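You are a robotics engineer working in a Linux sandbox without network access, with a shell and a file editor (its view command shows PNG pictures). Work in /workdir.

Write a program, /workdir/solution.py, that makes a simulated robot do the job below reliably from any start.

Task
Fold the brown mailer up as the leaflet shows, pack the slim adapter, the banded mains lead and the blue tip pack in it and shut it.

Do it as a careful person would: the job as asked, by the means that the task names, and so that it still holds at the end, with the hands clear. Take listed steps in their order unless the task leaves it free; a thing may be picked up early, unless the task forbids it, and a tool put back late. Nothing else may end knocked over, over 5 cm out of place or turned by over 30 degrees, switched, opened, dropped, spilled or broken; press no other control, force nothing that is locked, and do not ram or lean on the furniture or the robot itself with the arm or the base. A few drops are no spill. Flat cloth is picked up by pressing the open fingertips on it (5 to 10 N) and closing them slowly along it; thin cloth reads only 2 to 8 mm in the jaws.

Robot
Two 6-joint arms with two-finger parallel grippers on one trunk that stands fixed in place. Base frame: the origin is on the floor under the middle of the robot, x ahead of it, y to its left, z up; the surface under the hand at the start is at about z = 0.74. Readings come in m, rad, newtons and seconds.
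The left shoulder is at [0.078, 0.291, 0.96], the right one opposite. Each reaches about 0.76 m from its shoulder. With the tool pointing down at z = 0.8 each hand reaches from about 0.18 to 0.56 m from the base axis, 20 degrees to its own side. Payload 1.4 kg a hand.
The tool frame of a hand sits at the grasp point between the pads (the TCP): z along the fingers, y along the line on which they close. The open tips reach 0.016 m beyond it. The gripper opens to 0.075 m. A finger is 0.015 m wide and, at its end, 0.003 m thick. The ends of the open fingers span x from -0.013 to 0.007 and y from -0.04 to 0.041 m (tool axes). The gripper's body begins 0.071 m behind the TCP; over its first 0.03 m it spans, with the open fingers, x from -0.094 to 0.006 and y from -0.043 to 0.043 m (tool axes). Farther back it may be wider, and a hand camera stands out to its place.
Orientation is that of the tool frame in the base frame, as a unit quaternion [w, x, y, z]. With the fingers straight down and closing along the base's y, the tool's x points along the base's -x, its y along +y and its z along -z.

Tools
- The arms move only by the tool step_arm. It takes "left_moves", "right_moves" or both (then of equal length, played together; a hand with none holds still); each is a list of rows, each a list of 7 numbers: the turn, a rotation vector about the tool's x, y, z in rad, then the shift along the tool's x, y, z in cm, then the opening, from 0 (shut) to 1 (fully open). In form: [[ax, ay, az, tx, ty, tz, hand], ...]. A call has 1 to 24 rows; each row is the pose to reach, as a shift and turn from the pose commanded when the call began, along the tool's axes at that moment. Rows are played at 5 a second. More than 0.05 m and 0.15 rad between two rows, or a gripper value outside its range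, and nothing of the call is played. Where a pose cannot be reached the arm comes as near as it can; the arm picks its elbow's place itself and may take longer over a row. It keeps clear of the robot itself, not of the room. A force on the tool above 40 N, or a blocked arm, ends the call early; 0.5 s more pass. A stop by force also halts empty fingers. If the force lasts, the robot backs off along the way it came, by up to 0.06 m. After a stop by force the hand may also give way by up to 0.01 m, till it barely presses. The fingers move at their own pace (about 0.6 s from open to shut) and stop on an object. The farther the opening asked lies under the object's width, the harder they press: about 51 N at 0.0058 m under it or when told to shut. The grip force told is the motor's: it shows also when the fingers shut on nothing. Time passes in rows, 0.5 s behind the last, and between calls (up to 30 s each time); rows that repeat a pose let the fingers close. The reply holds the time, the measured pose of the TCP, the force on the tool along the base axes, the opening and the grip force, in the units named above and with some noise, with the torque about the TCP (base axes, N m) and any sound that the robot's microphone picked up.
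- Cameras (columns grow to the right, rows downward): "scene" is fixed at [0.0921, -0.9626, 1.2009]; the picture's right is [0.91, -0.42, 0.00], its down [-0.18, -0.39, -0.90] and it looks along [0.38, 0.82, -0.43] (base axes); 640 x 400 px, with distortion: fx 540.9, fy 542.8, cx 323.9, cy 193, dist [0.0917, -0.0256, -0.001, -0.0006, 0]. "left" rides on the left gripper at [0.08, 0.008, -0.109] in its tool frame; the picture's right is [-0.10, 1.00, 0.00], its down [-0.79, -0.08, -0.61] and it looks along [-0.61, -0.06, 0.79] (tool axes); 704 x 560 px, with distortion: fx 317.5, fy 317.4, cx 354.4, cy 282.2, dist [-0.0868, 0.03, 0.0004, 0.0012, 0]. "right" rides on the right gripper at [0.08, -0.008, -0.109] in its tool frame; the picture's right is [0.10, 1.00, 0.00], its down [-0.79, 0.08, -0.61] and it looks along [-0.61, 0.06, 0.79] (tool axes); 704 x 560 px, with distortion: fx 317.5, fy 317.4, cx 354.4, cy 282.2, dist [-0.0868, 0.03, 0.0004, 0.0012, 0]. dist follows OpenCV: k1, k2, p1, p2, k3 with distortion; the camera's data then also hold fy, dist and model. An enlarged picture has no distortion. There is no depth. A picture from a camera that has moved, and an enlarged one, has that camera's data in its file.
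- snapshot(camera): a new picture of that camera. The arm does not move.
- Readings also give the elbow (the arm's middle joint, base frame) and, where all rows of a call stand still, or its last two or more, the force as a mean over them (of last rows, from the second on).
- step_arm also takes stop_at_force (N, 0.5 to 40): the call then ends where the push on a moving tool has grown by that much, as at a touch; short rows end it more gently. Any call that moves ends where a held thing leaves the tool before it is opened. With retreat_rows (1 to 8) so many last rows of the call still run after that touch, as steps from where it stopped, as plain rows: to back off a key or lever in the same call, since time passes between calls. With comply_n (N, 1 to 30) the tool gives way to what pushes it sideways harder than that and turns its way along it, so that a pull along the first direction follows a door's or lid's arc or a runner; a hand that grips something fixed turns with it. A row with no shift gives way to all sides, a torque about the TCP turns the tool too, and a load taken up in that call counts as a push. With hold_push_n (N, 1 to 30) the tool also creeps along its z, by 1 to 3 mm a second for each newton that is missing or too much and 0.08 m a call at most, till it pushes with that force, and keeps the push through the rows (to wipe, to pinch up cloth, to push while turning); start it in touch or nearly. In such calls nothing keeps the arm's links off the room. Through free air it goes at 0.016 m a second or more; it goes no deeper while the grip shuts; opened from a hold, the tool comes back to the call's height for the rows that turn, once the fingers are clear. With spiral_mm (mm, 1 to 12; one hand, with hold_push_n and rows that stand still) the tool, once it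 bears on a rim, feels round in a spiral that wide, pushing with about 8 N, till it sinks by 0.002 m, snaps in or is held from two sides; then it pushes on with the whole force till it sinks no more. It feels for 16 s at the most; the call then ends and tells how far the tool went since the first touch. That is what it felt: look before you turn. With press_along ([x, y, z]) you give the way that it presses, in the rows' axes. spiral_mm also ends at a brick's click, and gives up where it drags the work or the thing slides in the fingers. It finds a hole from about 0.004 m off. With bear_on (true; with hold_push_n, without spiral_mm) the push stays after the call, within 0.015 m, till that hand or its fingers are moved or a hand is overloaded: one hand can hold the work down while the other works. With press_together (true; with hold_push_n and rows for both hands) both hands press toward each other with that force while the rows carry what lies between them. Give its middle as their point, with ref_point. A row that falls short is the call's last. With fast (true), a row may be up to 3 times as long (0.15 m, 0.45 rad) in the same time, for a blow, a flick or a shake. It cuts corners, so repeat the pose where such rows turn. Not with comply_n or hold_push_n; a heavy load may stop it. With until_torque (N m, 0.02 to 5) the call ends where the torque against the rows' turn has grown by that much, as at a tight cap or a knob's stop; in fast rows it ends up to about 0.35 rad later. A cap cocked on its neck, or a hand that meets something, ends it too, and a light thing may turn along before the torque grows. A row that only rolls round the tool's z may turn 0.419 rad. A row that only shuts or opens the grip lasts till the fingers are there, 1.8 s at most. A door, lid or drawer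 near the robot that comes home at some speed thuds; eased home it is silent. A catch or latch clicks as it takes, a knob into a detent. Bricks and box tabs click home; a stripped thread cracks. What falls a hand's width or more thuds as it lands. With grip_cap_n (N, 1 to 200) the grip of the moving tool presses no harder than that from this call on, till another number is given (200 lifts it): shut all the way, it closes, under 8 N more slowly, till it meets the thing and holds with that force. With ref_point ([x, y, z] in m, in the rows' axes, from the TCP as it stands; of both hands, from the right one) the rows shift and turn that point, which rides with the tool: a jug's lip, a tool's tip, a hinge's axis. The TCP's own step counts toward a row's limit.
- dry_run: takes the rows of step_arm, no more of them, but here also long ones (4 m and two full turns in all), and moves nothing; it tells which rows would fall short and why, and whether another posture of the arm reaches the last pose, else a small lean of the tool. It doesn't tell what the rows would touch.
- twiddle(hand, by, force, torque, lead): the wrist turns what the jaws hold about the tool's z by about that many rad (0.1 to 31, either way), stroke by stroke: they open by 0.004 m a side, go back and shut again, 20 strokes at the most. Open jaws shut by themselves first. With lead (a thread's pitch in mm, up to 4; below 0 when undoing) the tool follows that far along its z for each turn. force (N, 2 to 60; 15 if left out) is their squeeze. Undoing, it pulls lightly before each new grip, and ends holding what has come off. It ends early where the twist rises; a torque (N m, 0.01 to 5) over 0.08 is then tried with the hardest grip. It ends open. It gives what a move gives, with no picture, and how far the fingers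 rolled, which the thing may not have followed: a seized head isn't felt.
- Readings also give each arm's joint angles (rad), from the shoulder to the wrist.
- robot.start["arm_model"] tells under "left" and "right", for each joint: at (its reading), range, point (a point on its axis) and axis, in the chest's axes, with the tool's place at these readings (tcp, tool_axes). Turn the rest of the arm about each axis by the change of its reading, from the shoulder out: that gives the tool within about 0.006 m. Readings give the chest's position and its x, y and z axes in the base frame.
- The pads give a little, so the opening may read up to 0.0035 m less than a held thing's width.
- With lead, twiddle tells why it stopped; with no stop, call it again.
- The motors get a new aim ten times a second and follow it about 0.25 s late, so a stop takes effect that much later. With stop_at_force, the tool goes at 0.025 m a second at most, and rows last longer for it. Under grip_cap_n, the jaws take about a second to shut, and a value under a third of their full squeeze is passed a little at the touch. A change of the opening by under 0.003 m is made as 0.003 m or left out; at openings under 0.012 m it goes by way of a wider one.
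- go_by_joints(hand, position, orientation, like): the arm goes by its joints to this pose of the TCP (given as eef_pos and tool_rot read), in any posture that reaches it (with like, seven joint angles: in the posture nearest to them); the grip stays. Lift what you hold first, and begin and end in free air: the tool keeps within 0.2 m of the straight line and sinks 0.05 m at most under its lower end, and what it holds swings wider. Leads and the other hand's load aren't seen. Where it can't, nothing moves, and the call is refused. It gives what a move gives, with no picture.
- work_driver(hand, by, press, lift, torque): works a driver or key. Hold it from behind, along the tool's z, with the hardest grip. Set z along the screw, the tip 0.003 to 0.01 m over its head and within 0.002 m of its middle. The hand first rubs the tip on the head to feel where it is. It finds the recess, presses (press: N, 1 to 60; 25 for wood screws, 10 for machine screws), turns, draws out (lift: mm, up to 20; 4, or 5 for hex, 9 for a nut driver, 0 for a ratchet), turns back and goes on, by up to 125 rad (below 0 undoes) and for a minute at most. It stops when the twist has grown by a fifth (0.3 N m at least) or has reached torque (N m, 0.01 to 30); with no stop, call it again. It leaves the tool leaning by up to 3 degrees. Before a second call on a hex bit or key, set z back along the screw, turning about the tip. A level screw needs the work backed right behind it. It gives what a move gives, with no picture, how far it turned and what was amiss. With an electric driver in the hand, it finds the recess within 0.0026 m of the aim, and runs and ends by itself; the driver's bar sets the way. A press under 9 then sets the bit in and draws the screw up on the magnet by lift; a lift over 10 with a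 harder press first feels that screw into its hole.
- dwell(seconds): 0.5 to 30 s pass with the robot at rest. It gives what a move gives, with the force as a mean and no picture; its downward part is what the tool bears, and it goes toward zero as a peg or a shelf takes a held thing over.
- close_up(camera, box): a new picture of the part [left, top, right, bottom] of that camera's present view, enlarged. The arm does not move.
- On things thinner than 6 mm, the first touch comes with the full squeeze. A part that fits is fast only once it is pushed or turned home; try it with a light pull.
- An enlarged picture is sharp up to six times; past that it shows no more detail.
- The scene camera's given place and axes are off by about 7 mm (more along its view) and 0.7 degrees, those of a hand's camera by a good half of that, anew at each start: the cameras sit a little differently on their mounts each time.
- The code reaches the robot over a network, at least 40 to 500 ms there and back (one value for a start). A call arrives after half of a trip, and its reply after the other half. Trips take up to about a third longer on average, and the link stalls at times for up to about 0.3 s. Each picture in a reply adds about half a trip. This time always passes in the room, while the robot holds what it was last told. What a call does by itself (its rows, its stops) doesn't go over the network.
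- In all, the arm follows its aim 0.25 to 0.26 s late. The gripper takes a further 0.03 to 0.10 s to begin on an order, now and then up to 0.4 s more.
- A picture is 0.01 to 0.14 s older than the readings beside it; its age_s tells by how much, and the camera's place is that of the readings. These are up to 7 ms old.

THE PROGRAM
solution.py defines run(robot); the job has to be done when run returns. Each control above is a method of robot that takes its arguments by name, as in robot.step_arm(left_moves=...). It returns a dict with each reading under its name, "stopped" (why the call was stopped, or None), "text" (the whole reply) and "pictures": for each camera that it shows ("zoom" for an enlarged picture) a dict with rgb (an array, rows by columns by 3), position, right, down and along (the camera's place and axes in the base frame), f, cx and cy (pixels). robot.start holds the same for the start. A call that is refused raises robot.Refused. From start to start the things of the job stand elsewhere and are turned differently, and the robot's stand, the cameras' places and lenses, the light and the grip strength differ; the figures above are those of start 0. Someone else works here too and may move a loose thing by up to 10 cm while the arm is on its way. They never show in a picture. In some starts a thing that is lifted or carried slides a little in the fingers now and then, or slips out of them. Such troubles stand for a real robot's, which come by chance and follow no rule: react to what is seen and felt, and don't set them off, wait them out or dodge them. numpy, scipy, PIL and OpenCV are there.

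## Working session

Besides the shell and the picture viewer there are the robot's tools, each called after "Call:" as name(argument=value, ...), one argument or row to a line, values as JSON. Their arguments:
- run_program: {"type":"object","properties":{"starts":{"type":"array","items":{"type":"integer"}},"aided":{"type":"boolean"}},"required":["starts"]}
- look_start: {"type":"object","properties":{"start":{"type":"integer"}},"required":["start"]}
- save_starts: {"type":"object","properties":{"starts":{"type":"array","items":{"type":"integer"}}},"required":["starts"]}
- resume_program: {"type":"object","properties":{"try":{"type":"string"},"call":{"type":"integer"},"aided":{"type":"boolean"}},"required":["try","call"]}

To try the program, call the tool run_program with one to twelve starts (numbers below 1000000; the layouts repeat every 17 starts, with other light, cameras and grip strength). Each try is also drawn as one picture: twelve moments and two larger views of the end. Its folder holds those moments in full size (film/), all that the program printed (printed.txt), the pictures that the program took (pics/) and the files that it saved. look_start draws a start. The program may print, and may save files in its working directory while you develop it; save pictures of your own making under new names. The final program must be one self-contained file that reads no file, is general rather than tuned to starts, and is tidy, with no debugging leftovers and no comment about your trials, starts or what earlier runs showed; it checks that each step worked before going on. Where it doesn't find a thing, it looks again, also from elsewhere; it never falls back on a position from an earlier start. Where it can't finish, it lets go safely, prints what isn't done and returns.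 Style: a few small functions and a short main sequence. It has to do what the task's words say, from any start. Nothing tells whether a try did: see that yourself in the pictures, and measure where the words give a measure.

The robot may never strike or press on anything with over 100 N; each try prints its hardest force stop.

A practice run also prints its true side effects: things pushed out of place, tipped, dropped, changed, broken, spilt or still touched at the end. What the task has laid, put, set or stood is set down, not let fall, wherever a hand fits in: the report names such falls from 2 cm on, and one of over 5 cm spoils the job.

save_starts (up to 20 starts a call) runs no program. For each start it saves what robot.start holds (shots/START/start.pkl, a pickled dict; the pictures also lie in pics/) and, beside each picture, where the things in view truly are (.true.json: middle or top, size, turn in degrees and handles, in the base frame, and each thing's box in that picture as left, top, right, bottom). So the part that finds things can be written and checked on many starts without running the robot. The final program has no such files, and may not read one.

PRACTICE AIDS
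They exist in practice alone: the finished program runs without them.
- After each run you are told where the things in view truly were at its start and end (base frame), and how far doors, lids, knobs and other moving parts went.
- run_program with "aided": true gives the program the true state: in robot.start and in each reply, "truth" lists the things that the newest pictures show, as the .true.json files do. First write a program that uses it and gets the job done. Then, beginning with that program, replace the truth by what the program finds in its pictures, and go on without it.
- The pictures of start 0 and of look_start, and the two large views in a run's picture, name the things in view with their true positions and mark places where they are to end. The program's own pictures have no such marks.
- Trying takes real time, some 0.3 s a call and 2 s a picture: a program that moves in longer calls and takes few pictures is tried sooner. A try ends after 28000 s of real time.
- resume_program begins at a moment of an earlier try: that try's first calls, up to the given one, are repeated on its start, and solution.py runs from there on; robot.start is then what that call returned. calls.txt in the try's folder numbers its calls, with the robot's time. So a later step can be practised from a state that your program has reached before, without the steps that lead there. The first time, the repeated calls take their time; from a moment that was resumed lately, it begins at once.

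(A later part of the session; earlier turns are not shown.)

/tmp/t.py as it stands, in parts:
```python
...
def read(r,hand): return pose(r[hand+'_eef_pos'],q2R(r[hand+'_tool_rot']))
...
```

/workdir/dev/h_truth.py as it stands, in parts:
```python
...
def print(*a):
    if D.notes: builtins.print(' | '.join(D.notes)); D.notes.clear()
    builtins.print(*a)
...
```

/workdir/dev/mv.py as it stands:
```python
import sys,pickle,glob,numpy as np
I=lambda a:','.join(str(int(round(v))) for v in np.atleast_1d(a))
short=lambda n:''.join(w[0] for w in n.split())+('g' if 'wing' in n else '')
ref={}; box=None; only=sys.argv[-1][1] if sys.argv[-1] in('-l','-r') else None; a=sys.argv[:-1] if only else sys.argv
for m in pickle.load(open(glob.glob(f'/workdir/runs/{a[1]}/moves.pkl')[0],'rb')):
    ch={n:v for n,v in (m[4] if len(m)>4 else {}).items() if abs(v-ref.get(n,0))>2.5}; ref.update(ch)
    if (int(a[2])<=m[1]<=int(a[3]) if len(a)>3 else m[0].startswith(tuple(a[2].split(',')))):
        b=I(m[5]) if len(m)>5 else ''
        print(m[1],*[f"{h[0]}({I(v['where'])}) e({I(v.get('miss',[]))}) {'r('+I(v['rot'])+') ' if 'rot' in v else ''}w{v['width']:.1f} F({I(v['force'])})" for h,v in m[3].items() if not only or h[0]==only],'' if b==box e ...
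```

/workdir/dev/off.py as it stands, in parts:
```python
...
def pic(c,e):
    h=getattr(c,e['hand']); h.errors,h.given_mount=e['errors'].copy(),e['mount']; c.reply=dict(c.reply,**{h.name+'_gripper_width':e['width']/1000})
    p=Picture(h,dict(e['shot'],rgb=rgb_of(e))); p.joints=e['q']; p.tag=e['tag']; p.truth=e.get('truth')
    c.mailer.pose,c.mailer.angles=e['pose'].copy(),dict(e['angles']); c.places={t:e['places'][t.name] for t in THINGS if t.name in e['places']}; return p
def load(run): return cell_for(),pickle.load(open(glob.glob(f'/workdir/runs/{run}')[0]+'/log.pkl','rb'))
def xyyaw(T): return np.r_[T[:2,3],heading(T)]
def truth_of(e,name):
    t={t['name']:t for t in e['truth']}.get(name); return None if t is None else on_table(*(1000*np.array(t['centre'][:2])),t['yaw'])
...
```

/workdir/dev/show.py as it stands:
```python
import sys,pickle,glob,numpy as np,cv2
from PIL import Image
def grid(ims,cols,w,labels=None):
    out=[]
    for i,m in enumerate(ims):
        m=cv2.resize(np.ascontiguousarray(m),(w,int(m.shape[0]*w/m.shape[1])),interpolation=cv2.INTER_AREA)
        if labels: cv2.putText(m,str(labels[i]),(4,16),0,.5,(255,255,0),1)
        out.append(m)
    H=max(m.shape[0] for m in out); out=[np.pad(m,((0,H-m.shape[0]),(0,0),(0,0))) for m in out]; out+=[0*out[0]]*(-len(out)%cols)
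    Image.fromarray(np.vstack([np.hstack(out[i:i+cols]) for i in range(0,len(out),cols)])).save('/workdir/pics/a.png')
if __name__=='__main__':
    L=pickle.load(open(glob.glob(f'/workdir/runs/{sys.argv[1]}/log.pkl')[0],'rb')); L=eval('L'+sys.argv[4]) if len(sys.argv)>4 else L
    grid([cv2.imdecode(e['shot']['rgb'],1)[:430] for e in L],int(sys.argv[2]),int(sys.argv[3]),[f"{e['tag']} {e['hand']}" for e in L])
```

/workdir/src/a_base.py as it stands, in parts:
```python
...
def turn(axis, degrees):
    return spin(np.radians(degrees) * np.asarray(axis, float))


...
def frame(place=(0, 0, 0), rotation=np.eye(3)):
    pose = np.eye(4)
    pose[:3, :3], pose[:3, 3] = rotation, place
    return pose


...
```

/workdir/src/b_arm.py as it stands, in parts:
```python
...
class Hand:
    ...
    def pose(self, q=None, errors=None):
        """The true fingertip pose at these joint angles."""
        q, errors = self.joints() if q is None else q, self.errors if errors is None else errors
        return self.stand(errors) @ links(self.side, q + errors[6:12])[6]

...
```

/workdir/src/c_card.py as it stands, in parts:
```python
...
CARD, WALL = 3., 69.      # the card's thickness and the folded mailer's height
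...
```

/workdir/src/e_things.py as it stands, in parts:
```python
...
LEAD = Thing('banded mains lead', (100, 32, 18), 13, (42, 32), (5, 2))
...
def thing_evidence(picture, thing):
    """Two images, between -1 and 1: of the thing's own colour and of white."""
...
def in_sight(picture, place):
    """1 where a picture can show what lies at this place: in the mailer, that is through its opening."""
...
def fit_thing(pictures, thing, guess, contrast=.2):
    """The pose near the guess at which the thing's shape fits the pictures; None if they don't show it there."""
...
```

```bash
cd /workdir/dev; cut -c1-700 ../runs/106_start11/printed.txt | tail -n +3 | sed -n 1,4p | cut -c200-700; python3 mv.py 106_start11 345 362 | cut -c1-170; cat harness.py | head -60
```

```text
g left the tool; the comma | 351 click, click


5 tilt0 | 16  !liw98 | set pack 464 0,0,15,0 ok off 0,-2,-180 tilt0 | 17  !liw98 | 18 rwg60 lwg59 !liw98 RELOOK | 19 rwg93 lwg94 !liw98 RELOOK | 20 t62 !liw98 | 21 f83 l9 t56 moved 153,-51,-60 ERR 2,11,0 !f90 !t63 !liw97
345 l(100,28,41) e(0,-4,2) r(0,1,-2) w2.3 F(-4,3,22) r(81,-15,44) e(-1,-3,-2) r(-1,0,1) w46.2 F(-2,-3,4) [-2,-5,-2] rwt98 riw27
346 l(99,28,41) e(0,-4,2) r(0,1,-2) w2.3 F(-4,2,21) r(86,-14,33) e(-1,-2,0) r(-1,0,0) w34.0 F(-3,-3,4)  riw50
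347 l(99,32,46) e() w2.1 F(-3,2,5) r(91,-14,33) e() w23.7 F(-2,-2,5)  riw62
348 l(103,26,36) e(3,-6,-3) r(-1,0,0) w2.1 F(-6,2,26) r(93,-13,32) e(-1,-2,8) r(0,0,0) w23.7 F(-4,0,13) 
349 r(97,-14,31) e(-2,-1,11) r(-1,1,-1) w8.7 F(-3,0,18) [-2,-4,-2] rwt70 riw110
350 r(98,-14,31) e(-2,-2,11) r(-1,1,-1) w9.0 F(-2,0,23) 
351 r(97,-14,30) e(-5,-1,11) r(-1,2,-1) w10.8 F(-4,-7,18)  rwt80 riw101
352 r(100,-13,29) e(-7,-1,10) r(-1,3,-1) w15.6 F(-3,-7,18)  rwt83 riw97
353 r(99,-10,29) e(-1,2,7) r(1,0,-1) w9.2 F(0,2,5) 
354 r(97,-9,29) e(-3,3,7) r(1,1,0) w37.3 F(1,2,0) 
355 r(95,-5,106) e(-5,7,6) r(2,1,0) w37.3 F(1,0,-3) 
356 l(97,36,45) e(-2,4,5) r(1,1,0) w2.1 F(-4,2,8) [-1,-2,-4]
357 l(97,37,47) e() w37.0 F(0,0,0)  lbe91
358 l(102,29,33) e(5,-8,-13) r(0,0,0) w37.0 F(0,-1,3) r(98,-10,104) e(-2,2,4) r(0,0,0) w37.3 F(0,1,0) 
359 l(101,31,34) e(4,-7,-13) r(0,0,0) w57.0 F(0,0,3) r(98,-10,104) e(-2,2,4) r(0,0,0) w57.3 F(1,1,1) 
360 l(99,2,115) e(3,-7,-16) r(1,1,0) w57.0 F(0,0,-2) 
361 r(96,-27,140) e(-4,2,3) r(1,0,0) w57.3 F(1,0,-3) 
362 l(191,-44,178) e(5,-8,-22) r(0,0,-1) w75.0 F(-4,0,-2) r(174,-43,201) e(-1,2,1) r(1,0,0) w75.0 F(-5,-1,-1) 


# ================= dev harness (never part of the final program)
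import pickle,time,traceback,sys
np.set_printoptions(precision=1,suppress=True,linewidth=200)
class D: log=[]; tag=''; calls=0; truth={}; G=np.eye(4); states={}; moves=[]; t0=time.time()
_call=Cell.call
def call(self,control,**k):
    r=_call(self,control,**k); D.calls+=1
    for t in r.get('truth') or []: D.truth['brown mailer tuck flap' if 'tuck' in t['name'] else t['name']]=t
    D.fresh=r.get('truth')
    if r.get('stopped'): D.notes.append(f"STOP {D.calls} {r['stopped'][15:70]}")
    if 'heard' in r.get('text',''): D.notes.append(str(D.calls)+r['text'][r['text'].index('heard')+6:][:40].split('\n')[0])
    if 'out of reach' in r.get('text',''): print('  SHORT',D.tag,D.calls,[l for l in r['text'].split('\n') if 'out of reach' in l][0][:190].replace('approached as far as the arm can',''))
    if control=='step_arm': D.moves.append((D.tag,D.calls,r['t'],{h.name:dict(where=h.where(),width=h.width,force=r[h.name+'_contact_force']) for h in self.hands if h.name+'_moves' in k},true_angles(),xyyaw(inv(self.mailer.pose)@D.G@true_pose()) if 'brown mailer' in D.truth else 0,D.truth.get('brown mailer',{}).get('tilt')))
    return r
Cell.call=call
_snapshot=snapshot
def snapshot(hand):
    p=_snapshot(hand); c=hand.cell
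    D.log.append(dict(tag=D.tag,call=D.calls,hand=hand.name,shot=dict(p.shot,rgb=cv2.imencode('.png',p.shot['rgb'],[cv2.IMWRITE_PNG_COMPRESSION,1])[1]),q=p.joints,width=p.width,truth=D.fresh,errors=hand.errors.copy(),mount=hand.given_mount,pose=c.mailer.pose.copy(),angles=dict(c.mailer.angles),G=D.G,places={t.name:v for t,v in c.places.items()}))
    return p
_move=move
def move(*legs,**k):
    _move(*legs,**k); m=D.moves[-1][3]
    for l in legs:
        h=l.hand
        if h.name in m: m[h.name].update(miss=(inv(h.cell.mailer.pose)@h.pose()-inv(h.cell.mailer.pose)@h.goal())[:3,3]*(-h.side,1,1),dq=h.joints()-h.order.goal,travel=h.order.travel,push=h.order.push,how=k,rot=np.degrees(inv(h.cell.mailer.pose)[:3,:3]@unspin(h.pose()[:3,:3]@h.goal()[:3,:3].T))*(1,-h.side,-h.side))
def xyyaw(T): return np.r_[T[:2,3],heading(T)]
def true_pose():
    m=D.truth['brown mailer']; yaw=m['yaw']; a,b=(D.truth.get(f'brown mailer {s} outer wall') for s in('left','right'))
    if a and b:
        d=np.subtract(b['pivot'],a['pivot']); y=np.degrees(np.arctan2(d[1],d[0])); yaw=np.clip(y,yaw-.5,yaw+.5)
    return on_table(*(1000*np.array(m['centre'][:2])),yaw)
NAMES={n:'brown mailer '+{'front':'front wall','back':'back wall','tuck':'tuck flap'}.get(n,n.replace('wing','lid wing')) for n in list(PANELS)[1:]}
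def true_angles(): return {n:D.truth[v]['now'] for n,v in NAMES.items() if v in D.truth}
def short(n): return ''.join(w[0] for w in n.split())+('g' if 'wing' in n else '')
def fmt(A,ref): return ' '.join(f'{short(n)}{v:.0f}' for n,v in A.items() if abs(v-ref.get(n,0))>2.5)
def save_state(c,i):
    D.states[i]=dict(call=D.calls,hands={h.name:{k:(tuple(v) if k=='order' else v) for k,v in vars(h).items() if k!='cell'} for h in c.hands},pose=c.mailer.pose,angles=dict(c.mailer.angles),places={t.name:v for t,v in c.places.items()},taken=None if c.taken is None else np.packbits(c.taken),station=c.station,G=D.G,truth=dict(D.truth))
def load_state(robot,S):
    c=_Cell.__new__(_Cell); c.load=None; c.robot,c.reply,c.mailer=robot,robot.start,Mailer(); c.rounds=[]; c.attempt=0
    for n,v in S['hands'].items():
        h=Hand.__new__(Hand); vars(h).update(v,cell=c); h.order=Order(*h.order); setattr(c,n,h)
    c.hands=c.left,c.right; c.mailer.pose,c.mailer.angles=S['pose'],S['angles']; c.places={t:S['places'][t.name] for t in THINGS if t.name in S['places']}
    c.taken=None if S['taken'] is None else np.unpackbits(S['taken'])[:len(MAP_X)*len(MAP_Y)].reshape(len(MAP_X),-1)>0
    c.station=S['station']; D.G=S['G']; D.calls=S['call']; D.truth=S['truth']; return c
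def dump(): pickle.dump(D.log,open('log.pkl','wb')); pickle.dump(D.states,open('states.pkl','wb')); pickle.dump(D.moves,open('moves.pkl','wb'))
```

```bash
cd /workdir/dev; python3 mv.py 106_start14 311 324 | cut -c1-130;  python3 mv.py 106_start16 363 372 | cut -c1-130; grep -rhoE "held thing left the tool; the comman[^|]{8,200}" ../runs/*/printed.txt | sort | uniq -c | sort -rn | head -3
```

```text
311 l(97,25,39) e(0,-2,0) r(-2,1,-2) w2.1 F(-3,2,18) r(81,-13,43) e(-1,-1,-3) r(0,0,1) w48.3 F(-3,-3,2) [0,-4,-1] rwt96 riw29
312 l(97,25,39) e(0,-2,0) r(-2,1,-2) w2.1 F(-2,2,17) r(87,-13,32) e(0,-1,0) r(0,-1,1) w34.2 F(-3,-4,3) [0,-5,-1] rwt99 riw49
313 l(98,31,44) e() w2.1 F(0,2,4) r(93,-13,28) e() w24.1 F(-2,0,1) [0,-4,-2] rfe90 rwt93 riw70
314 l(98,23,37) e(2,-4,-3) r(-2,0,-2) w2.3 F(-3,2,21) r(94,-12,26) e(0,0,2) r(0,0,0) w24.3 F(-1,0,6) 
315 r(100,-11,27) e(0,1,7) r(0,0,-1) w8.6 F(0,3,10) [-1,-4,-2] rwt70 riw110
316 r(100,-12,26) e(0,0,6) r(-1,0,-1) w8.9 F(0,2,13) 
317 r(99,-13,25) e(-4,0,6) r(-1,2,-1) w10.6 F(-3,-7,14) [0,-4,-2] rwt77 riw103
318 r(102,-12,24) e(-5,0,5) r(-1,2,-1) w16.5 F(-2,-8,13) [-1,-4,-2] rwt81 riw100
319 r(100,-10,24) e(-1,2,2) r(0,0,-1) w9.1 F(1,3,0) 
320 r(98,-10,24) e(-2,2,2) r(0,0,0) w37.0 F(1,2,-1) [0,-4,-2]
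321 r(94,-6,105) e(-6,6,5) r(1,1,0) w37.0 F(-1,1,-2) 
322 l(92,29,43) e(-4,2,3) r(1,1,0) w2.1 F(0,1,4) [6,-5,-2]
323 l(92,28,40) e(-5,0,0) r(0,1,1) w37.0 F(0,1,2) [6,-5,-3]
324 l(107,6,102) e(0,5,7) r(2,0,0) w37.0 F(2,-1,0) 
363 l(98,-10,24) e(-4,2,5) r(-1,3,0) w10.1 F(-1,7,13) [3,-1,0] lwt77 liw103
364 l(101,-10,24) e(-5,2,5) r(-1,3,1) w16.8 F(-2,7,12)  lwt81 liw100
365 l(100,-12,20) e() w9.0 F(-1,0,2) 
366 l(100,-12,21) e(0,0,-1) r(0,0,0) w9.0 F(2,-3,0) r(104,22,33) e(4,-1,-3) r(-2,-1,0) w8.7 F(-1,-2,9) 
367 l(99,-13,21) e(-1,-1,-1) r(0,0,0) w37.0 F(2,-2,-2) 
368 l(95,-6,105) e(-5,6,5) r(1,1,0) w37.0 F(0,0,-2) 
369 r(103,25,37) e(2,2,1) r(-1,0,0) w8.5 F(1,-1,4) 
370 r(103,24,36) e(2,0,0) r(-1,0,0) w37.5 F(2,1,1) [2,-1,0]
371 r(102,5,102) e(-4,4,7) r(1,1,0) w37.5 F(1,1,-1) 
372 l(184,-44,198) e(2,0,-2) r(0,0,0) w75.0 F(-3,-1,-2) r(178,-19,199) e(0,4,-1) r(-1,0,0) w74.5 F(-4,0,-1) 
      2 held thing left the tool; the commanded pose is now the measured one']
      2 held thing left the tool; the commanded pose is now the measured one
```

```bash
cd /workdir; cat src/g_pack.py src/f_setup.py
```

```text
# ---------------------------------------------------------------- carrying things

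Grasp = namedtuple('Grasp', 'hand thing way_round along lean tilt')
CARRY_HEIGHT = 105


def packing_grasp(hand, thing, way_round=0):
    """The grasp that fits in the mailer: across the thing's near end, leaning toward the lid."""
    return Grasp(hand, thing, way_round, -25 * (thing.size[0] > OPEN), 15, 0)


def awkwardness(grasp):
    change = np.subtract(grasp[3:], packing_grasp(*grasp[:2])[3:])
    return np.abs(change) @ (.3, 1, 3) + grasp.way_round % 180 / 5


def span(grasp):
    return grasp.thing.size[0 if grasp.way_round % 180 else 1]


def holding(grasp, place, height=0):
    """The pose that holds a thing this high over a place whose x runs along the thing."""
    hand, thing, way_round, along, lean, tilt = grasp
    return hand.at(0, along, thing.size[2] / 2 - 3 + abs(tilt) / 4 + height, turn(Y, tilt) @ aim(-90, 0, lean),
                   within=place @ frame(rotation=turn(Z, way_round - 90)))


def lid_gap(pose, mailer):
    """How far a hand stays beside or in front of the lid of a mailer that stands here."""
    x, y, _ = carry(inv(mailer) @ pose, BULK).T
    return max(np.abs(x).min() - 160, 50 - y.max())


def ease(grasp, place, mailer=None):
    """The room that a grasp leaves to the arm's limits and, if there is one, to the standing mailer."""
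    poses = [holding(grasp, place, height) for height in (0, CARRY_HEIGHT)]
    return min(*map(grasp.hand.slack, poses), 1 if mailer is None else lid_gap(poses[0], mailer) / 150)


def hand_for(cell, place):
    return cell.left if place[1, 3] > cell.station[1, 3] else cell.right


def choose_grasp(cell, thing):
    """The plainest grasp that reaches the thing with some room to spare."""
    place, long, mailer = cell.places[thing], thing.size[0] > OPEN, cell.mailer
    kinds = product(range(0, 360, 180 if long else 90), (-25, 0, 25) if long else (0,), range(-15, 46, 10),
                    (0, 8, -8, 15, -15))
    grasps = [Grasp(hand_for(cell, place), thing, *kind) for kind in kinds]
    eases = {grasp: ease(grasp, place, mailer.pose if mailer.stands() else None) for grasp in grasps}
    enough = .04 if mailer.stands() else .15
    best = max(eases, key=lambda grasp: 75 * min(eases[grasp] / enough, 1) + eases[grasp] - awkwardness(grasp))
    if eases[best] < .02:
        raise Trouble(f'the {thing.name} is out of reach')
    return best


def holds(grasp):
    return abs(grasp.hand.width - span(grasp)) < 5


def note(cell, thing, place):
    """Remember where a thing was seen, or forget its place if it was not."""
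    cell.places.pop(thing, None)
    if place is not None:
        cell.places[thing] = place


def close_in(grasp):
    """Come down on a thing, watching it on the way, and grip it. False if it is not where it was thought to be."""
    hand, thing, cell = grasp.hand, grasp.thing, grasp.hand.cell
    for height, pace, slip in (CARRY_HEIGHT, BRISK, 25), (45, 20, 10), (12, 10, 8):
        place = cell.places[thing]
        hand.go(holding(grasp, place, height), grip=min(OPEN, span(grasp) + 28), push=0, pace=pace, hold=2)
        seen = fit_thing([snapshot(hand)], thing, place)
        if seen is None or not agree(seen, place, slip, slip):
            hand.go(holding(grasp, place, CARRY_HEIGHT), pace=BRISK)
            note(cell, thing, find_thing(cell, [snapshot(hand)], thing))
            return False
        if height > thing.size[2]:
            cell.places[thing] = seen
    hand.go(frame((hand.goal() - hand.pose())[2, 3] * Z) @ holding(grasp, place), pace=5)
    hand.go(grip=0, squeeze=30, hold=6)
    if not holds(grasp):
        hand.go(grip=OPEN, hold=3)
        hand.go(holding(grasp, place, CARRY_HEIGHT))
    return holds(grasp)


def locate(cell, thing):
    """Where the thing lies; it is looked for if that is not known."""
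    if thing not in cell.places:
        rest(*cell.hands)
        find_things(cell, tour(cell, WIDE_VIEWS[:2], STATIONS[0]), [thing])
        rest(*cell.hands)
    return cell.places[thing]


def pick(grasp):
    """Lift a thing; whether that worked."""
    hand, thing, cell = grasp.hand, grasp.thing, grasp.hand.cell
    if cell.mailer.stands():
        hand.go(hand.at(290, -50, 130, aim(-90, 0, 20)), pace=BRISK, hold=0)
    if not close_in(grasp):
        return False
    cell.load = grasp, cell.places.pop(thing)
    hand.go(frame(30 * Z) @ hand.goal(), hold=0)
    return True


def set_down(grasp, place, *way):
    """Carry the held thing along a way, lower it to its place and let go; whether it is then seen there."""
    hand, thing, cell = grasp.hand, grasp.thing, grasp.hand.cell
    hand.go(*way, holding(grasp, place, 60), pace=BRISK)
    if not holds(grasp):
        cell.load = None
        hand.go(holding(grasp, place, CARRY_HEIGHT), grip=OPEN, pace=BRISK)
        return False
    hand.go(holding(grasp, place, 15), holding(grasp, place, -1), pace=10)
    cell.load = None
    hand.go(grip=span(grasp) + 6, hold=3)
    hand.go(holding(grasp, place, 30), frame(-10 * X) @ holding(grasp, place, CARRY_HEIGHT))
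    seen = fit_thing([snapshot(hand)], thing, place)
    note(cell, thing, seen)
    return seen is not None and agree(seen, place, 14, 12)


def needed_room(cell):
    return cover(cell.station, ROOM) | (distance_to(under_blank(*way_of_blank(cell))) <= 10)


def packing_ease(hand, thing, place):
    return max(ease(packing_grasp(hand, thing, way_round), place, hand.cell.station) for way_round in (0, 180))


def parking_place(cell, grasp):
    """The spot beside the working room that is freest and that the hand reaches best, both now and later."""
    hand, thing = grasp[:2]
    others = [cover(place, footprint(other, 0)) for other, place in cell.places.items() if other is not thing]
    room = np.minimum(distance_to(np.any([cell.taken, *others], 0)) / 300, distance_to(needed_room(cell)) / 60)
    points = [(x * thing.size[0], y * thing.size[1], 0) for x, y in product((-.5, -.25, 0, .25, .5), (-.5, .5))]
    best, choice, lifted = .05, None, holding(grasp, cell.places[thing], CARRY_HEIGHT)
    for x, y, yaw in product(range(230, 600, 16), range(150, 560, 16), range(0, 360, 30)):
        place = on_table(x, y * hand.side, yaw)
        cells = (carry(place, points)[:, :2] - (MAP_X[0], MAP_Y[0])) / CELL
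        if (merit := ndimage.map_coordinates(room, cells.T, order=0).min()) > best:
            midway = between(lifted, holding(grasp, place, CARRY_HEIGHT), .5)
            if (merit := min(merit, ease(grasp, place), hand.slack(midway), packing_ease(hand, thing, place))) > best:
                best, choice = merit, place
    if choice is None:
        raise Trouble(f'there is no room for the {thing.name}')
    return choice


def park(cell, thing):
    """Set a thing down out of the way, where it is easy to take again."""
    grasp = choose_grasp(cell, thing)
    place = parking_place(cell, grasp)
    if pick(grasp):
        set_down(grasp, place, frame(40 * Z) @ grasp.hand.goal())
    grasp.hand.go(grasp.hand.at(230, -50, 170, aim(-90, 5, 10), within=cell.station), grip=OPEN, pace=BRISK, hold=0)


def well_placed(cell, thing):
    """Whether a thing is out of the way of the folding and can be packed from where it lies."""
    place = locate(cell, thing)
    in_the_way = (cover(place, footprint(thing, 0)) & needed_room(cell)).any()
    return not in_the_way and packing_ease(hand_for(cell, place), thing, place) > .05


def pack(cell, thing):
    """Lay a thing in its place in the mailer, keeping in front of the standing lid."""
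    grasp = choose_grasp(cell, thing)
    hand = grasp.hand
    berth = cell.mailer.pose @ frame((*thing.berth, CARD), turn(Z, 90 - grasp.way_round))
    if awkwardness(grasp):
        park(cell, thing)
    elif pick(grasp):
        beside = hand.at(290, -45, CARRY_HEIGHT + 8, aim(-90, 0, grasp.lean + 5))
        set_down(grasp, berth, frame(80 * Z) @ hand.goal(), beside,
                 frame(-15 * X) @ holding(grasp, berth, CARRY_HEIGHT))
        hand.go(hand.at(200, -50, 125, aim(-90, 0, 20)), pace=BRISK, hold=0)
        look(cell)


def packed(cell, thing):
    return cell.mailer.holds(locate(cell, thing))


# ---------------------------------------------------------------- getting ready

STATIONS = [on_table(x, y, -90) for x, y in ((385, 0), (380, 20), (372, 40), (368, 60), (365, 80))]
HALF_ROOM = [(200, -150), (285, -90), (285, -50), (385, -50), (385, 90), (280, 120), (185, 150), (172, 250), (110, 335)]
ROOM = HALF_ROOM + mirrored(HALF_ROOM)       # what the blank and the hands need of the table
DRAG_SPOTS = (195, -35), (195, 35), (140, -40), (140, 40), (130, -95), (130, 95)
WIDE_VIEWS = ((150, -50, 220, aim(-90, 5, 0)), (380, -85, 220, aim(-90, 0, 0)), (340, 20, 220, aim(-90, 5, 20)),
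              (240, 0, 200, aim(-20, 20, 5)))
CLOSE_VIEWS = ((150, 0, 160, aim(0, 50, 0)), (130, -60, 110, aim(0, 25, 15)), (200, -10, 100, aim(-90, 45, 20)),
               (160, 40, 120, aim(-90, -5, 30)), (150, 20, 110, aim(-90, 0, 10)))


def tour(cell, views, within):
    """Both hands' pictures from each of these views."""
    pictures = []
    for view in views:
        move(*(hand.to(hand.at(*view, within=within), grip=OPEN, push=0) for hand in cell.hands), pace=BRISK, hold=2)
        pictures += [snapshot(hand) for hand in cell.hands]
        for hand in cell.hands:
            hand.anchor()
    return pictures


def study_blank(cell, views, within):
    """Find the flat blank and use it as a gauge for the arms and cameras; gives the pictures."""
    for shift in (0, 0, 0), (30, 0, 30), (-30, 20, 30):
        pictures = tour(cell, views, within @ frame(shift))
        sightings = sight_all(pictures, find_blank(pictures))
        if all(sum(s.picture.hand is hand for s in sightings) > 1 for hand in cell.hands):
            if calibrate(cell, cell.rounds + [sightings]) < 2:
                cell.rounds.append(sightings)
                return pictures
    raise Trouble('the flat blank was not found')


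def find_things(cell, pictures, things):
    """Note where the things lie, looking again from elsewhere for any that the pictures don't show."""
    for thing in things:
        for shift in (0, 0, 0), (0, -30, 40), (0, 60, 20), None:
            place = find_thing(cell, pictures, thing)
            if place is not None:
                break
            if shift is None:
                raise Trouble(f'the {thing.name} was not found')
            pictures = tour(cell, WIDE_VIEWS[1:3], STATIONS[0] @ frame(shift))
        cell.places[thing] = place


def under_blank(*poses):
    return np.any([cover(pose, panel.corners) for pose in poses for panel in PANELS.values()], 0)


def distance_to(cells):
    return ndimage.distance_transform_edt(~cells) * CELL


def survey(cell):
    """Find everything, map the free table and choose the place at which to work."""
    pictures = study_blank(cell, WIDE_VIEWS, STATIONS[0])
    find_things(cell, pictures, (LEAD, ADAPTER, PACK))
    loose = [cover(place, footprint(thing, 22)) for thing, place in cell.places.items()]
    free = bare_table(pictures) | (distance_to(under_blank(cell.mailer.pose)) <= 12) | np.any(loose, 0)
    cell.taken = ndimage.binary_opening(~free, iterations=1)
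    behind = cell.taken & (MAP_X[:, None] > 380)
    cell.station = min(STATIONS, key=lambda station: (behind & cover(station, ROOM)).sum() + station[1, 3] / 20)


def way_of_blank(cell):
    return [between(cell.mailer.pose, cell.station, share) for share in np.linspace(0, 1, 7)]


def on_blank(hand, spot, blank, z=1):
    """The pose of a finger on a spot of the blank; the tool stays square to the robot."""
    return frame(hand.at(*spot, z, np.eye(3), within=blank)[:3, 3],
                 hand.at(0, 0, 0, aim(0, 10, 0), within=hand.cell.station)[:3, :3])


def drag_spot(hand, way):
    """The spot of the blank that the hand reaches best all along the way."""
    return max(DRAG_SPOTS, key=lambda spot: min(hand.slack(on_blank(hand, spot, blank)) for blank in way))


def drag_blank(cell):
    """Slide the flat blank to the working place with a fingertip of each hand."""
    way, hands = way_of_blank(cell), cell.hands
    paths = {h: [on_blank(h, drag_spot(h, way), blank) for blank in way] for h in hands}

    def left_to_go(hand):
        return (paths[hand][-1] - hand.pose())[:3, 3] * (1, 1, 0)

    def pull(hand):
        ahead = (-hand.side, 1, 1) * (left_to_go(hand) @ way[0][:3, :3])
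        return 5 * ahead / max(norm(ahead), 10) - 8 * Z

    move(*(h.to(*(frame(z * Z) @ paths[h][0] for z in (110, 16)), grip=0) for h in hands), pace=BRISK, hold=0)
    move(*(h.to(paths[h][0]) for h in hands), pace=6, hold=0)
    move(*(h.to(push=-8 * Z) for h in hands), least=3, hold=0)
    move(*(h.to(push=pull(h)) for h in hands), least=2, hold=0)
    move(*(h.to(*paths[h][1:]) for h in hands), pace=10)
    for _ in range(3):
        if max(norm(left_to_go(h)) for h in hands) > 3:
            move(*(h.to(frame(np.clip(left_to_go(h), -15, 15)) @ h.goal()) for h in hands), pace=6)
    move(*(h.to(paths[h][-1], push=0, relax=True) for h in hands), least=3, hold=0)
    move(*(h.to(frame(120 * Z) @ h.goal()) for h in hands), hold=0)


def square_blank(cell):
    """Bring the blank to the working place, with the loose things out of the way."""
    for _ in range(4):
        for thing in THINGS:
            see_to(cell, thing, park, well_placed)
        if not agree(cell.mailer.pose, cell.station, 10, 2.5):
            drag_blank(cell)
        study_blank(cell, CLOSE_VIEWS, cell.station)
        if agree(cell.mailer.pose, cell.station, 12, 3):
            return
    raise Trouble('the blank would not slide into place')
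```

```bash
cd /workdir; cat src/e_things.py; cat dev/t34.py; cat dev/off.py | head -40; grep -ohE "set lead [0-9]+ [^|]*\| 1[0-9][^|]*" runs/106_*/printed.txt
```

```text
# ---------------------------------------------------------------- finding the things and free room

Thing = namedtuple('Thing', 'name size bevel patch berth')   # patch: its white part; berth: its place in the mailer
ADAPTER = Thing('slim adapter', (104, 48, 26), 3, (56, 35), (-46, 2))
LEAD = Thing('banded mains lead', (100, 32, 18), 13, (42, 32), (5, 2))
PACK = Thing('blue tip pack', (55, 40, 18), 0, (0, 0), (50, -15))
THINGS = ADAPTER, LEAD, PACK


def against_table(picture):
    """A picture's brightness and warmth as compared with those of the bare table."""
    clear, grey, warm = (picture.from_above(image, 0, np.arange(260, 600, 8.), np.arange(-500, 560, 8.))
                         for image in (picture.clear, picture.grey, picture.warm))
    plain = (clear > .9) & (np.abs(warm + .02) < .09) & (grey > 80)
    if not plain.any():
        return picture.grey / 150, picture.warm
    return picture.grey / np.median(grey[plain]), picture.warm - np.median(warm[plain])


def bare_table(pictures):
    """The map's cells that most pictures show as bare table."""
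    votes = 0
    for p in pictures:
        light, warm = against_table(p)
        plain = (np.abs(warm) < .07) & (np.abs(p.green) < .05) & (light > .55) & (light < 1.27)
        votes += p.from_above((2 * plain - 1) * p.clear, 0)
    return votes > 0


def thing_evidence(picture, thing):
    """Two images, between -1 and 1: of the thing's own colour and of white."""
    light, warm = against_table(picture)
    if thing is not PACK:
        body = np.minimum((.54 - light - 7 * np.clip(warm + .025, -.06, 0)) / .08, (.22 - np.abs(warm + .1)) / .03)
    else:
        body = np.maximum((-warm * np.maximum(light, .7) - .16) / .06, -1. * (light < 1.25))
    white = np.minimum((light - 1.1) / .1, (.1 - warm) / .03)
    return [(np.clip(image, -1, 1) * picture.clear).astype(np.float32) for image in (body, white)]


def thing_stencil(thing, step):
    """What those two images, seen from above, should show round the thing's middle; a perfect match scores 1."""
    half = int(thing.size[0] / step)
    along, across = np.abs(np.mgrid[-half:half + 1, -half:half + 1]) * 2 * step

    def within(length, width, *_):
        return np.clip((length - along) / step / 2 + .5, 0, 1) * np.clip((width - across) / step / 2 + .5, 0, 1)

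    body, patch = within(*thing.size), within(*thing.patch) * any(thing.patch)
    dark, belt = body - patch, within(*np.add(thing.size, 36)) - body
    belt /= belt.sum()
    stencil = np.dstack([dark / dark.sum() - belt, patch / dark.sum() - belt * patch.max() / 2])
    return cv2.GaussianBlur((stencil / np.abs(stencil).sum()).astype(np.float32), (0, 0), 2.5 / step)


def cover(pose, corners, xs=MAP_X, ys=MAP_Y):
    """The map's cells under a polygon."""
    cells = (carry(pose, np.pad(corners, ((0, 0), (0, 1))))[:, :2] - (xs[0], ys[0])) / (xs[1] - xs[0])
    return cv2.fillPoly(np.zeros((len(xs), len(ys)), np.uint8), [np.round(cells[:, ::-1]).astype(np.int32)], 1) > 0


def oblong(length, width):
    return np.array([(1, 1), (-1, 1), (-1, -1), (1, -1)]) * (length, width) / 2


def footprint(thing, margin):
    return oblong(*np.add(thing.size[:2], 2 * margin))


def guess_thing(cell, pictures, thing):
    """The pose on the map that looks most like the thing."""
    evidence, seen = 0, 0
    for p in pictures:
        body, white = thing_evidence(p, thing)
        evidence += np.dstack([p.from_above(body, thing.size[2] / 2), p.from_above(white, thing.size[2])])
        seen += p.from_above(p.clear, thing.size[2] / 2)
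    evidence /= np.maximum(seen, 1)[..., None]
    for other, place in cell.places.items():
        if {thing, other} == {ADAPTER, LEAD}:
            evidence[cover(place, footprint(other, 4))] = -1
    return best_match(evidence, thing_stencil(thing, CELL), range(0, 180, 6))[1]


def in_sight(picture, place):
    """1 where a picture can show what lies at this place: in the mailer, that is through its opening."""
    mailer = picture.hand.cell.mailer
    if not mailer.holds(place):
        return picture.clear
    opening = carry(mailer.pose, np.c_[oblong(190, 124), np.full(4, WALL)])
    pixels = picture.project(opening, picture.camera()).astype(np.int32)
    return picture.clear * cv2.fillConvexPoly(np.zeros_like(picture.clear), pixels, 1)


def fit_thing(pictures, thing, guess, contrast=.2):
    """The pose near the guess at which the thing's shape fits the pictures; None if they don't show it there."""
    cameras, clears = [p.camera() for p in pictures], [in_sight(p, guess) for p in pictures]
    bodies = [thing_evidence(p, thing)[0] * clear for p, clear in zip(pictures, clears)]
    shape = np.vstack([oblong(*thing.size[:2] - thing.bevel * cut) for cut in 2 * np.eye(2)])
    belt, top = footprint(thing, 12), thing.size[2]
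    foot = .8 * top * pictures[0].hand.cell.mailer.holds(guess)      # in the mailer its sides mirror the card
    patch = oblong(*thing.patch), (top / 2, top) if thing is LEAD else (top,)

    def under(images, pose, corners, heights=(foot, top)):
        block = carry(pose, [(x, y, z) for x, y in corners for z in heights])
        return sum(sum_within(image, [p.project(block, camera)]) for p, camera, image in zip(pictures, cameras, images))

    def moved(x):
        return guess @ frame((*x[:2], 0), turn(Z, x[2]))

    def likeness(x):
        return under(bodies, moved(x), shape) - 1.5 * under(bodies, moved(x), *patch)

    pose = moved(climb(likeness, np.zeros(3), np.array([8, 8, 8]), 4))
    white, inside, around = (np.array([under(images, pose, *part) for images in (bodies, clears)])
                             for part in (patch, [shape], [belt]))
    white, inside, around = (dark / (seen + 50) for dark, seen in (white, inside - white, around - inside))
    return pose if inside > .2 and inside - around > contrast and (white < inside - .5 or thing is PACK) else None


def find_thing(cell, pictures, thing):
    return fit_thing(pictures, thing, guess_thing(cell, pictures, thing), contrast=1)


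def agree(a, b, shift, degrees):
    """Whether two poses on the table are alike, but for a half turn."""
    step = inv(a) @ b
    return norm(step[:2, 3]) < shift and abs((heading(step) + 90) % 180 - 90) < degrees
exec(open('off.py').read())
src=open('../src/e_things.py').read()
exec(src[src.index('def fit_thing'):src.index('def find_thing')].replace("    return pose if","    print('   ',xyyaw(pose),np.round([white,inside,around],2))\n    return pose if"))
c,L=load('095_start9'); ims=[]; lab=[]
for e in L:
    if 383<e['call']<402 or 28<e['call']<43:
        p=pic(c,e); t=truth_of(e,LEAD.name)
        print(e['call'],e['hand'],LEAD in c.places and xyyaw(c.places[LEAD]),t is not None and xyyaw(e['G']@t))
        if LEAD in c.places: fit_thing([p],LEAD,c.places[LEAD])
        ims.append(p.shot['rgb'][:430]); lab.append(e['call'])
grid(ims[:12],4,400,lab)
"""offline helpers: exec this file to load the program's parts and logged pictures"""
import sys,glob,pickle,time,numpy as np
from show import grid
np.set_printoptions(precision=2,suppress=True,linewidth=200,legacy='1.25')
exec(''.join(open(f).read() for f in sorted(glob.glob('/workdir/src/[a-z]_*.py'))))
class FakeRobot:
    Refused=RuntimeError
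    def __init__(s,start): s.start=start
def cell_for(start=0): return Cell(FakeRobot(pickle.load(open('/workdir/shots/0/start.pkl','rb'))))
def rgb_of(e): return e['shot']['rgb'] if e['shot']['rgb'].ndim==3 else cv2.imdecode(e['shot']['rgb'],1)
def pic(c,e):
    h=getattr(c,e['hand']); h.errors,h.given_mount=e['errors'].copy(),e['mount']; c.reply=dict(c.reply,**{h.name+'_gripper_width':e['width']/1000})
    p=Picture(h,dict(e['shot'],rgb=rgb_of(e))); p.joints=e['q']; p.tag=e['tag']; p.truth=e.get('truth')
    c.mailer.pose,c.mailer.angles=e['pose'].copy(),dict(e['angles']); c.places={t:e['places'][t.name] for t in THINGS if t.name in e['places']}; return p
def load(run): return cell_for(),pickle.load(open(glob.glob(f'/workdir/runs/{run}')[0]+'/log.pkl','rb'))
def xyyaw(T): return np.r_[T[:2,3],heading(T)]
def truth_of(e,name):
    t={t['name']:t for t in e['truth']}.get(name); return None if t is None else on_table(*(1000*np.array(t['centre'][:2])),t['yaw'])
def draw(p,camera,angles,k=2):
    im=cv2.resize(p.shot['rgb'],None,fx=k,fy=k,interpolation=cv2.INTER_CUBIC)
    for u,v in outline(p,camera,angles)[2]: cv2.circle(im,(int(k*u+k/2),int(k*v+k/2)),k,(0,255,0),-1)
    cs,_=cv2.findContours(p.clear.astype(np.uint8),cv2.RETR_LIST,cv2.CHAIN_APPROX_SIMPLE); cv2.drawContours(im,[k*c for c in cs],-1,(255,0,0),1)
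    return im[:410*k]
set lead 447 180,-25,15,0 NO off 5,-4,3 tilt0 | 16  !rwt81 
set lead 444 0,-25,15,0 NO off 3,6,-175 tilt0 | 16  !liw98 
set lead 412 0,-25,15,0 NO off -3,1,180 tilt0 | 16#1  !liw98 
set lead 441 0,-25,15,0 NO off -2,2,2 tilt0 | 16  
set lead 410 0,-25,15,0 NO off 1,1,-177 tilt0 | 16  
```

```bash
cd /workdir/dev; cat > t44.py <<'E'
exec(open('off.py').read())
src=open('../src/e_things.py').read()
exec(src[src.index('def fit_thing'):src.index('def find_thing')].replace("    return pose if","    print('    fit',xyyaw(inv(guess)@pose).round(),np.round([white,inside,around],2))\n    return pose if"))
ims=[];lab=[]
for run,call in [('106_start10',447),('106_start11',444),('106_start14',412),('106_start15',441),('106_start16',410)]:
    c,L=load(run)
    for e in L:
        if e['call']==call:
            p=pic(c,e); berth=c.mailer.pose@frame((*LEAD.berth,CARD),turn(Z,90)); t=truth_of(e,LEAD.name)
            print(run,call,e['hand'],'true',xyyaw(inv(berth)@e['G']@t).round()); fit_thing([p],LEAD,berth)
            im=p.shot['rgb'][60:400,180:520]; b=thing_evidence(p,LEAD)[0]*in_sight(p,berth)
            ims+=[im,np.dstack([(127+127*b).astype(np.uint8)]*3)[60:400,180:520]]; lab+=[run,'']
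grid(ims[0::2]+ims[1::2],5,256,lab[0::2]+lab[1::2])
E
python3 t44.py
```

```text
106_start10 447 left true [  -6.    3. -177.]
    fit [ 0.  0. -2.] [-0.83  0.14 -0.94]
106_start11 444 left true [   0.    6. -175.]
    fit [ 5. 13. 12.] [-0.71  0.31 -0.41]
106_start14 412 left true [ -5.  -0. 180.]
    fit [ 1. -4. -6.] [-0.83  0.11 -0.95]
106_start15 441 left true [-3.  2.  2.]
    fit [ 4.  0. -2.] [-0.83  0.13 -0.91]
106_start16 410 left true [  -2.    0. -178.]
    fit [ 6.  1. -0.] [-0.79  0.17 -0.82]
```

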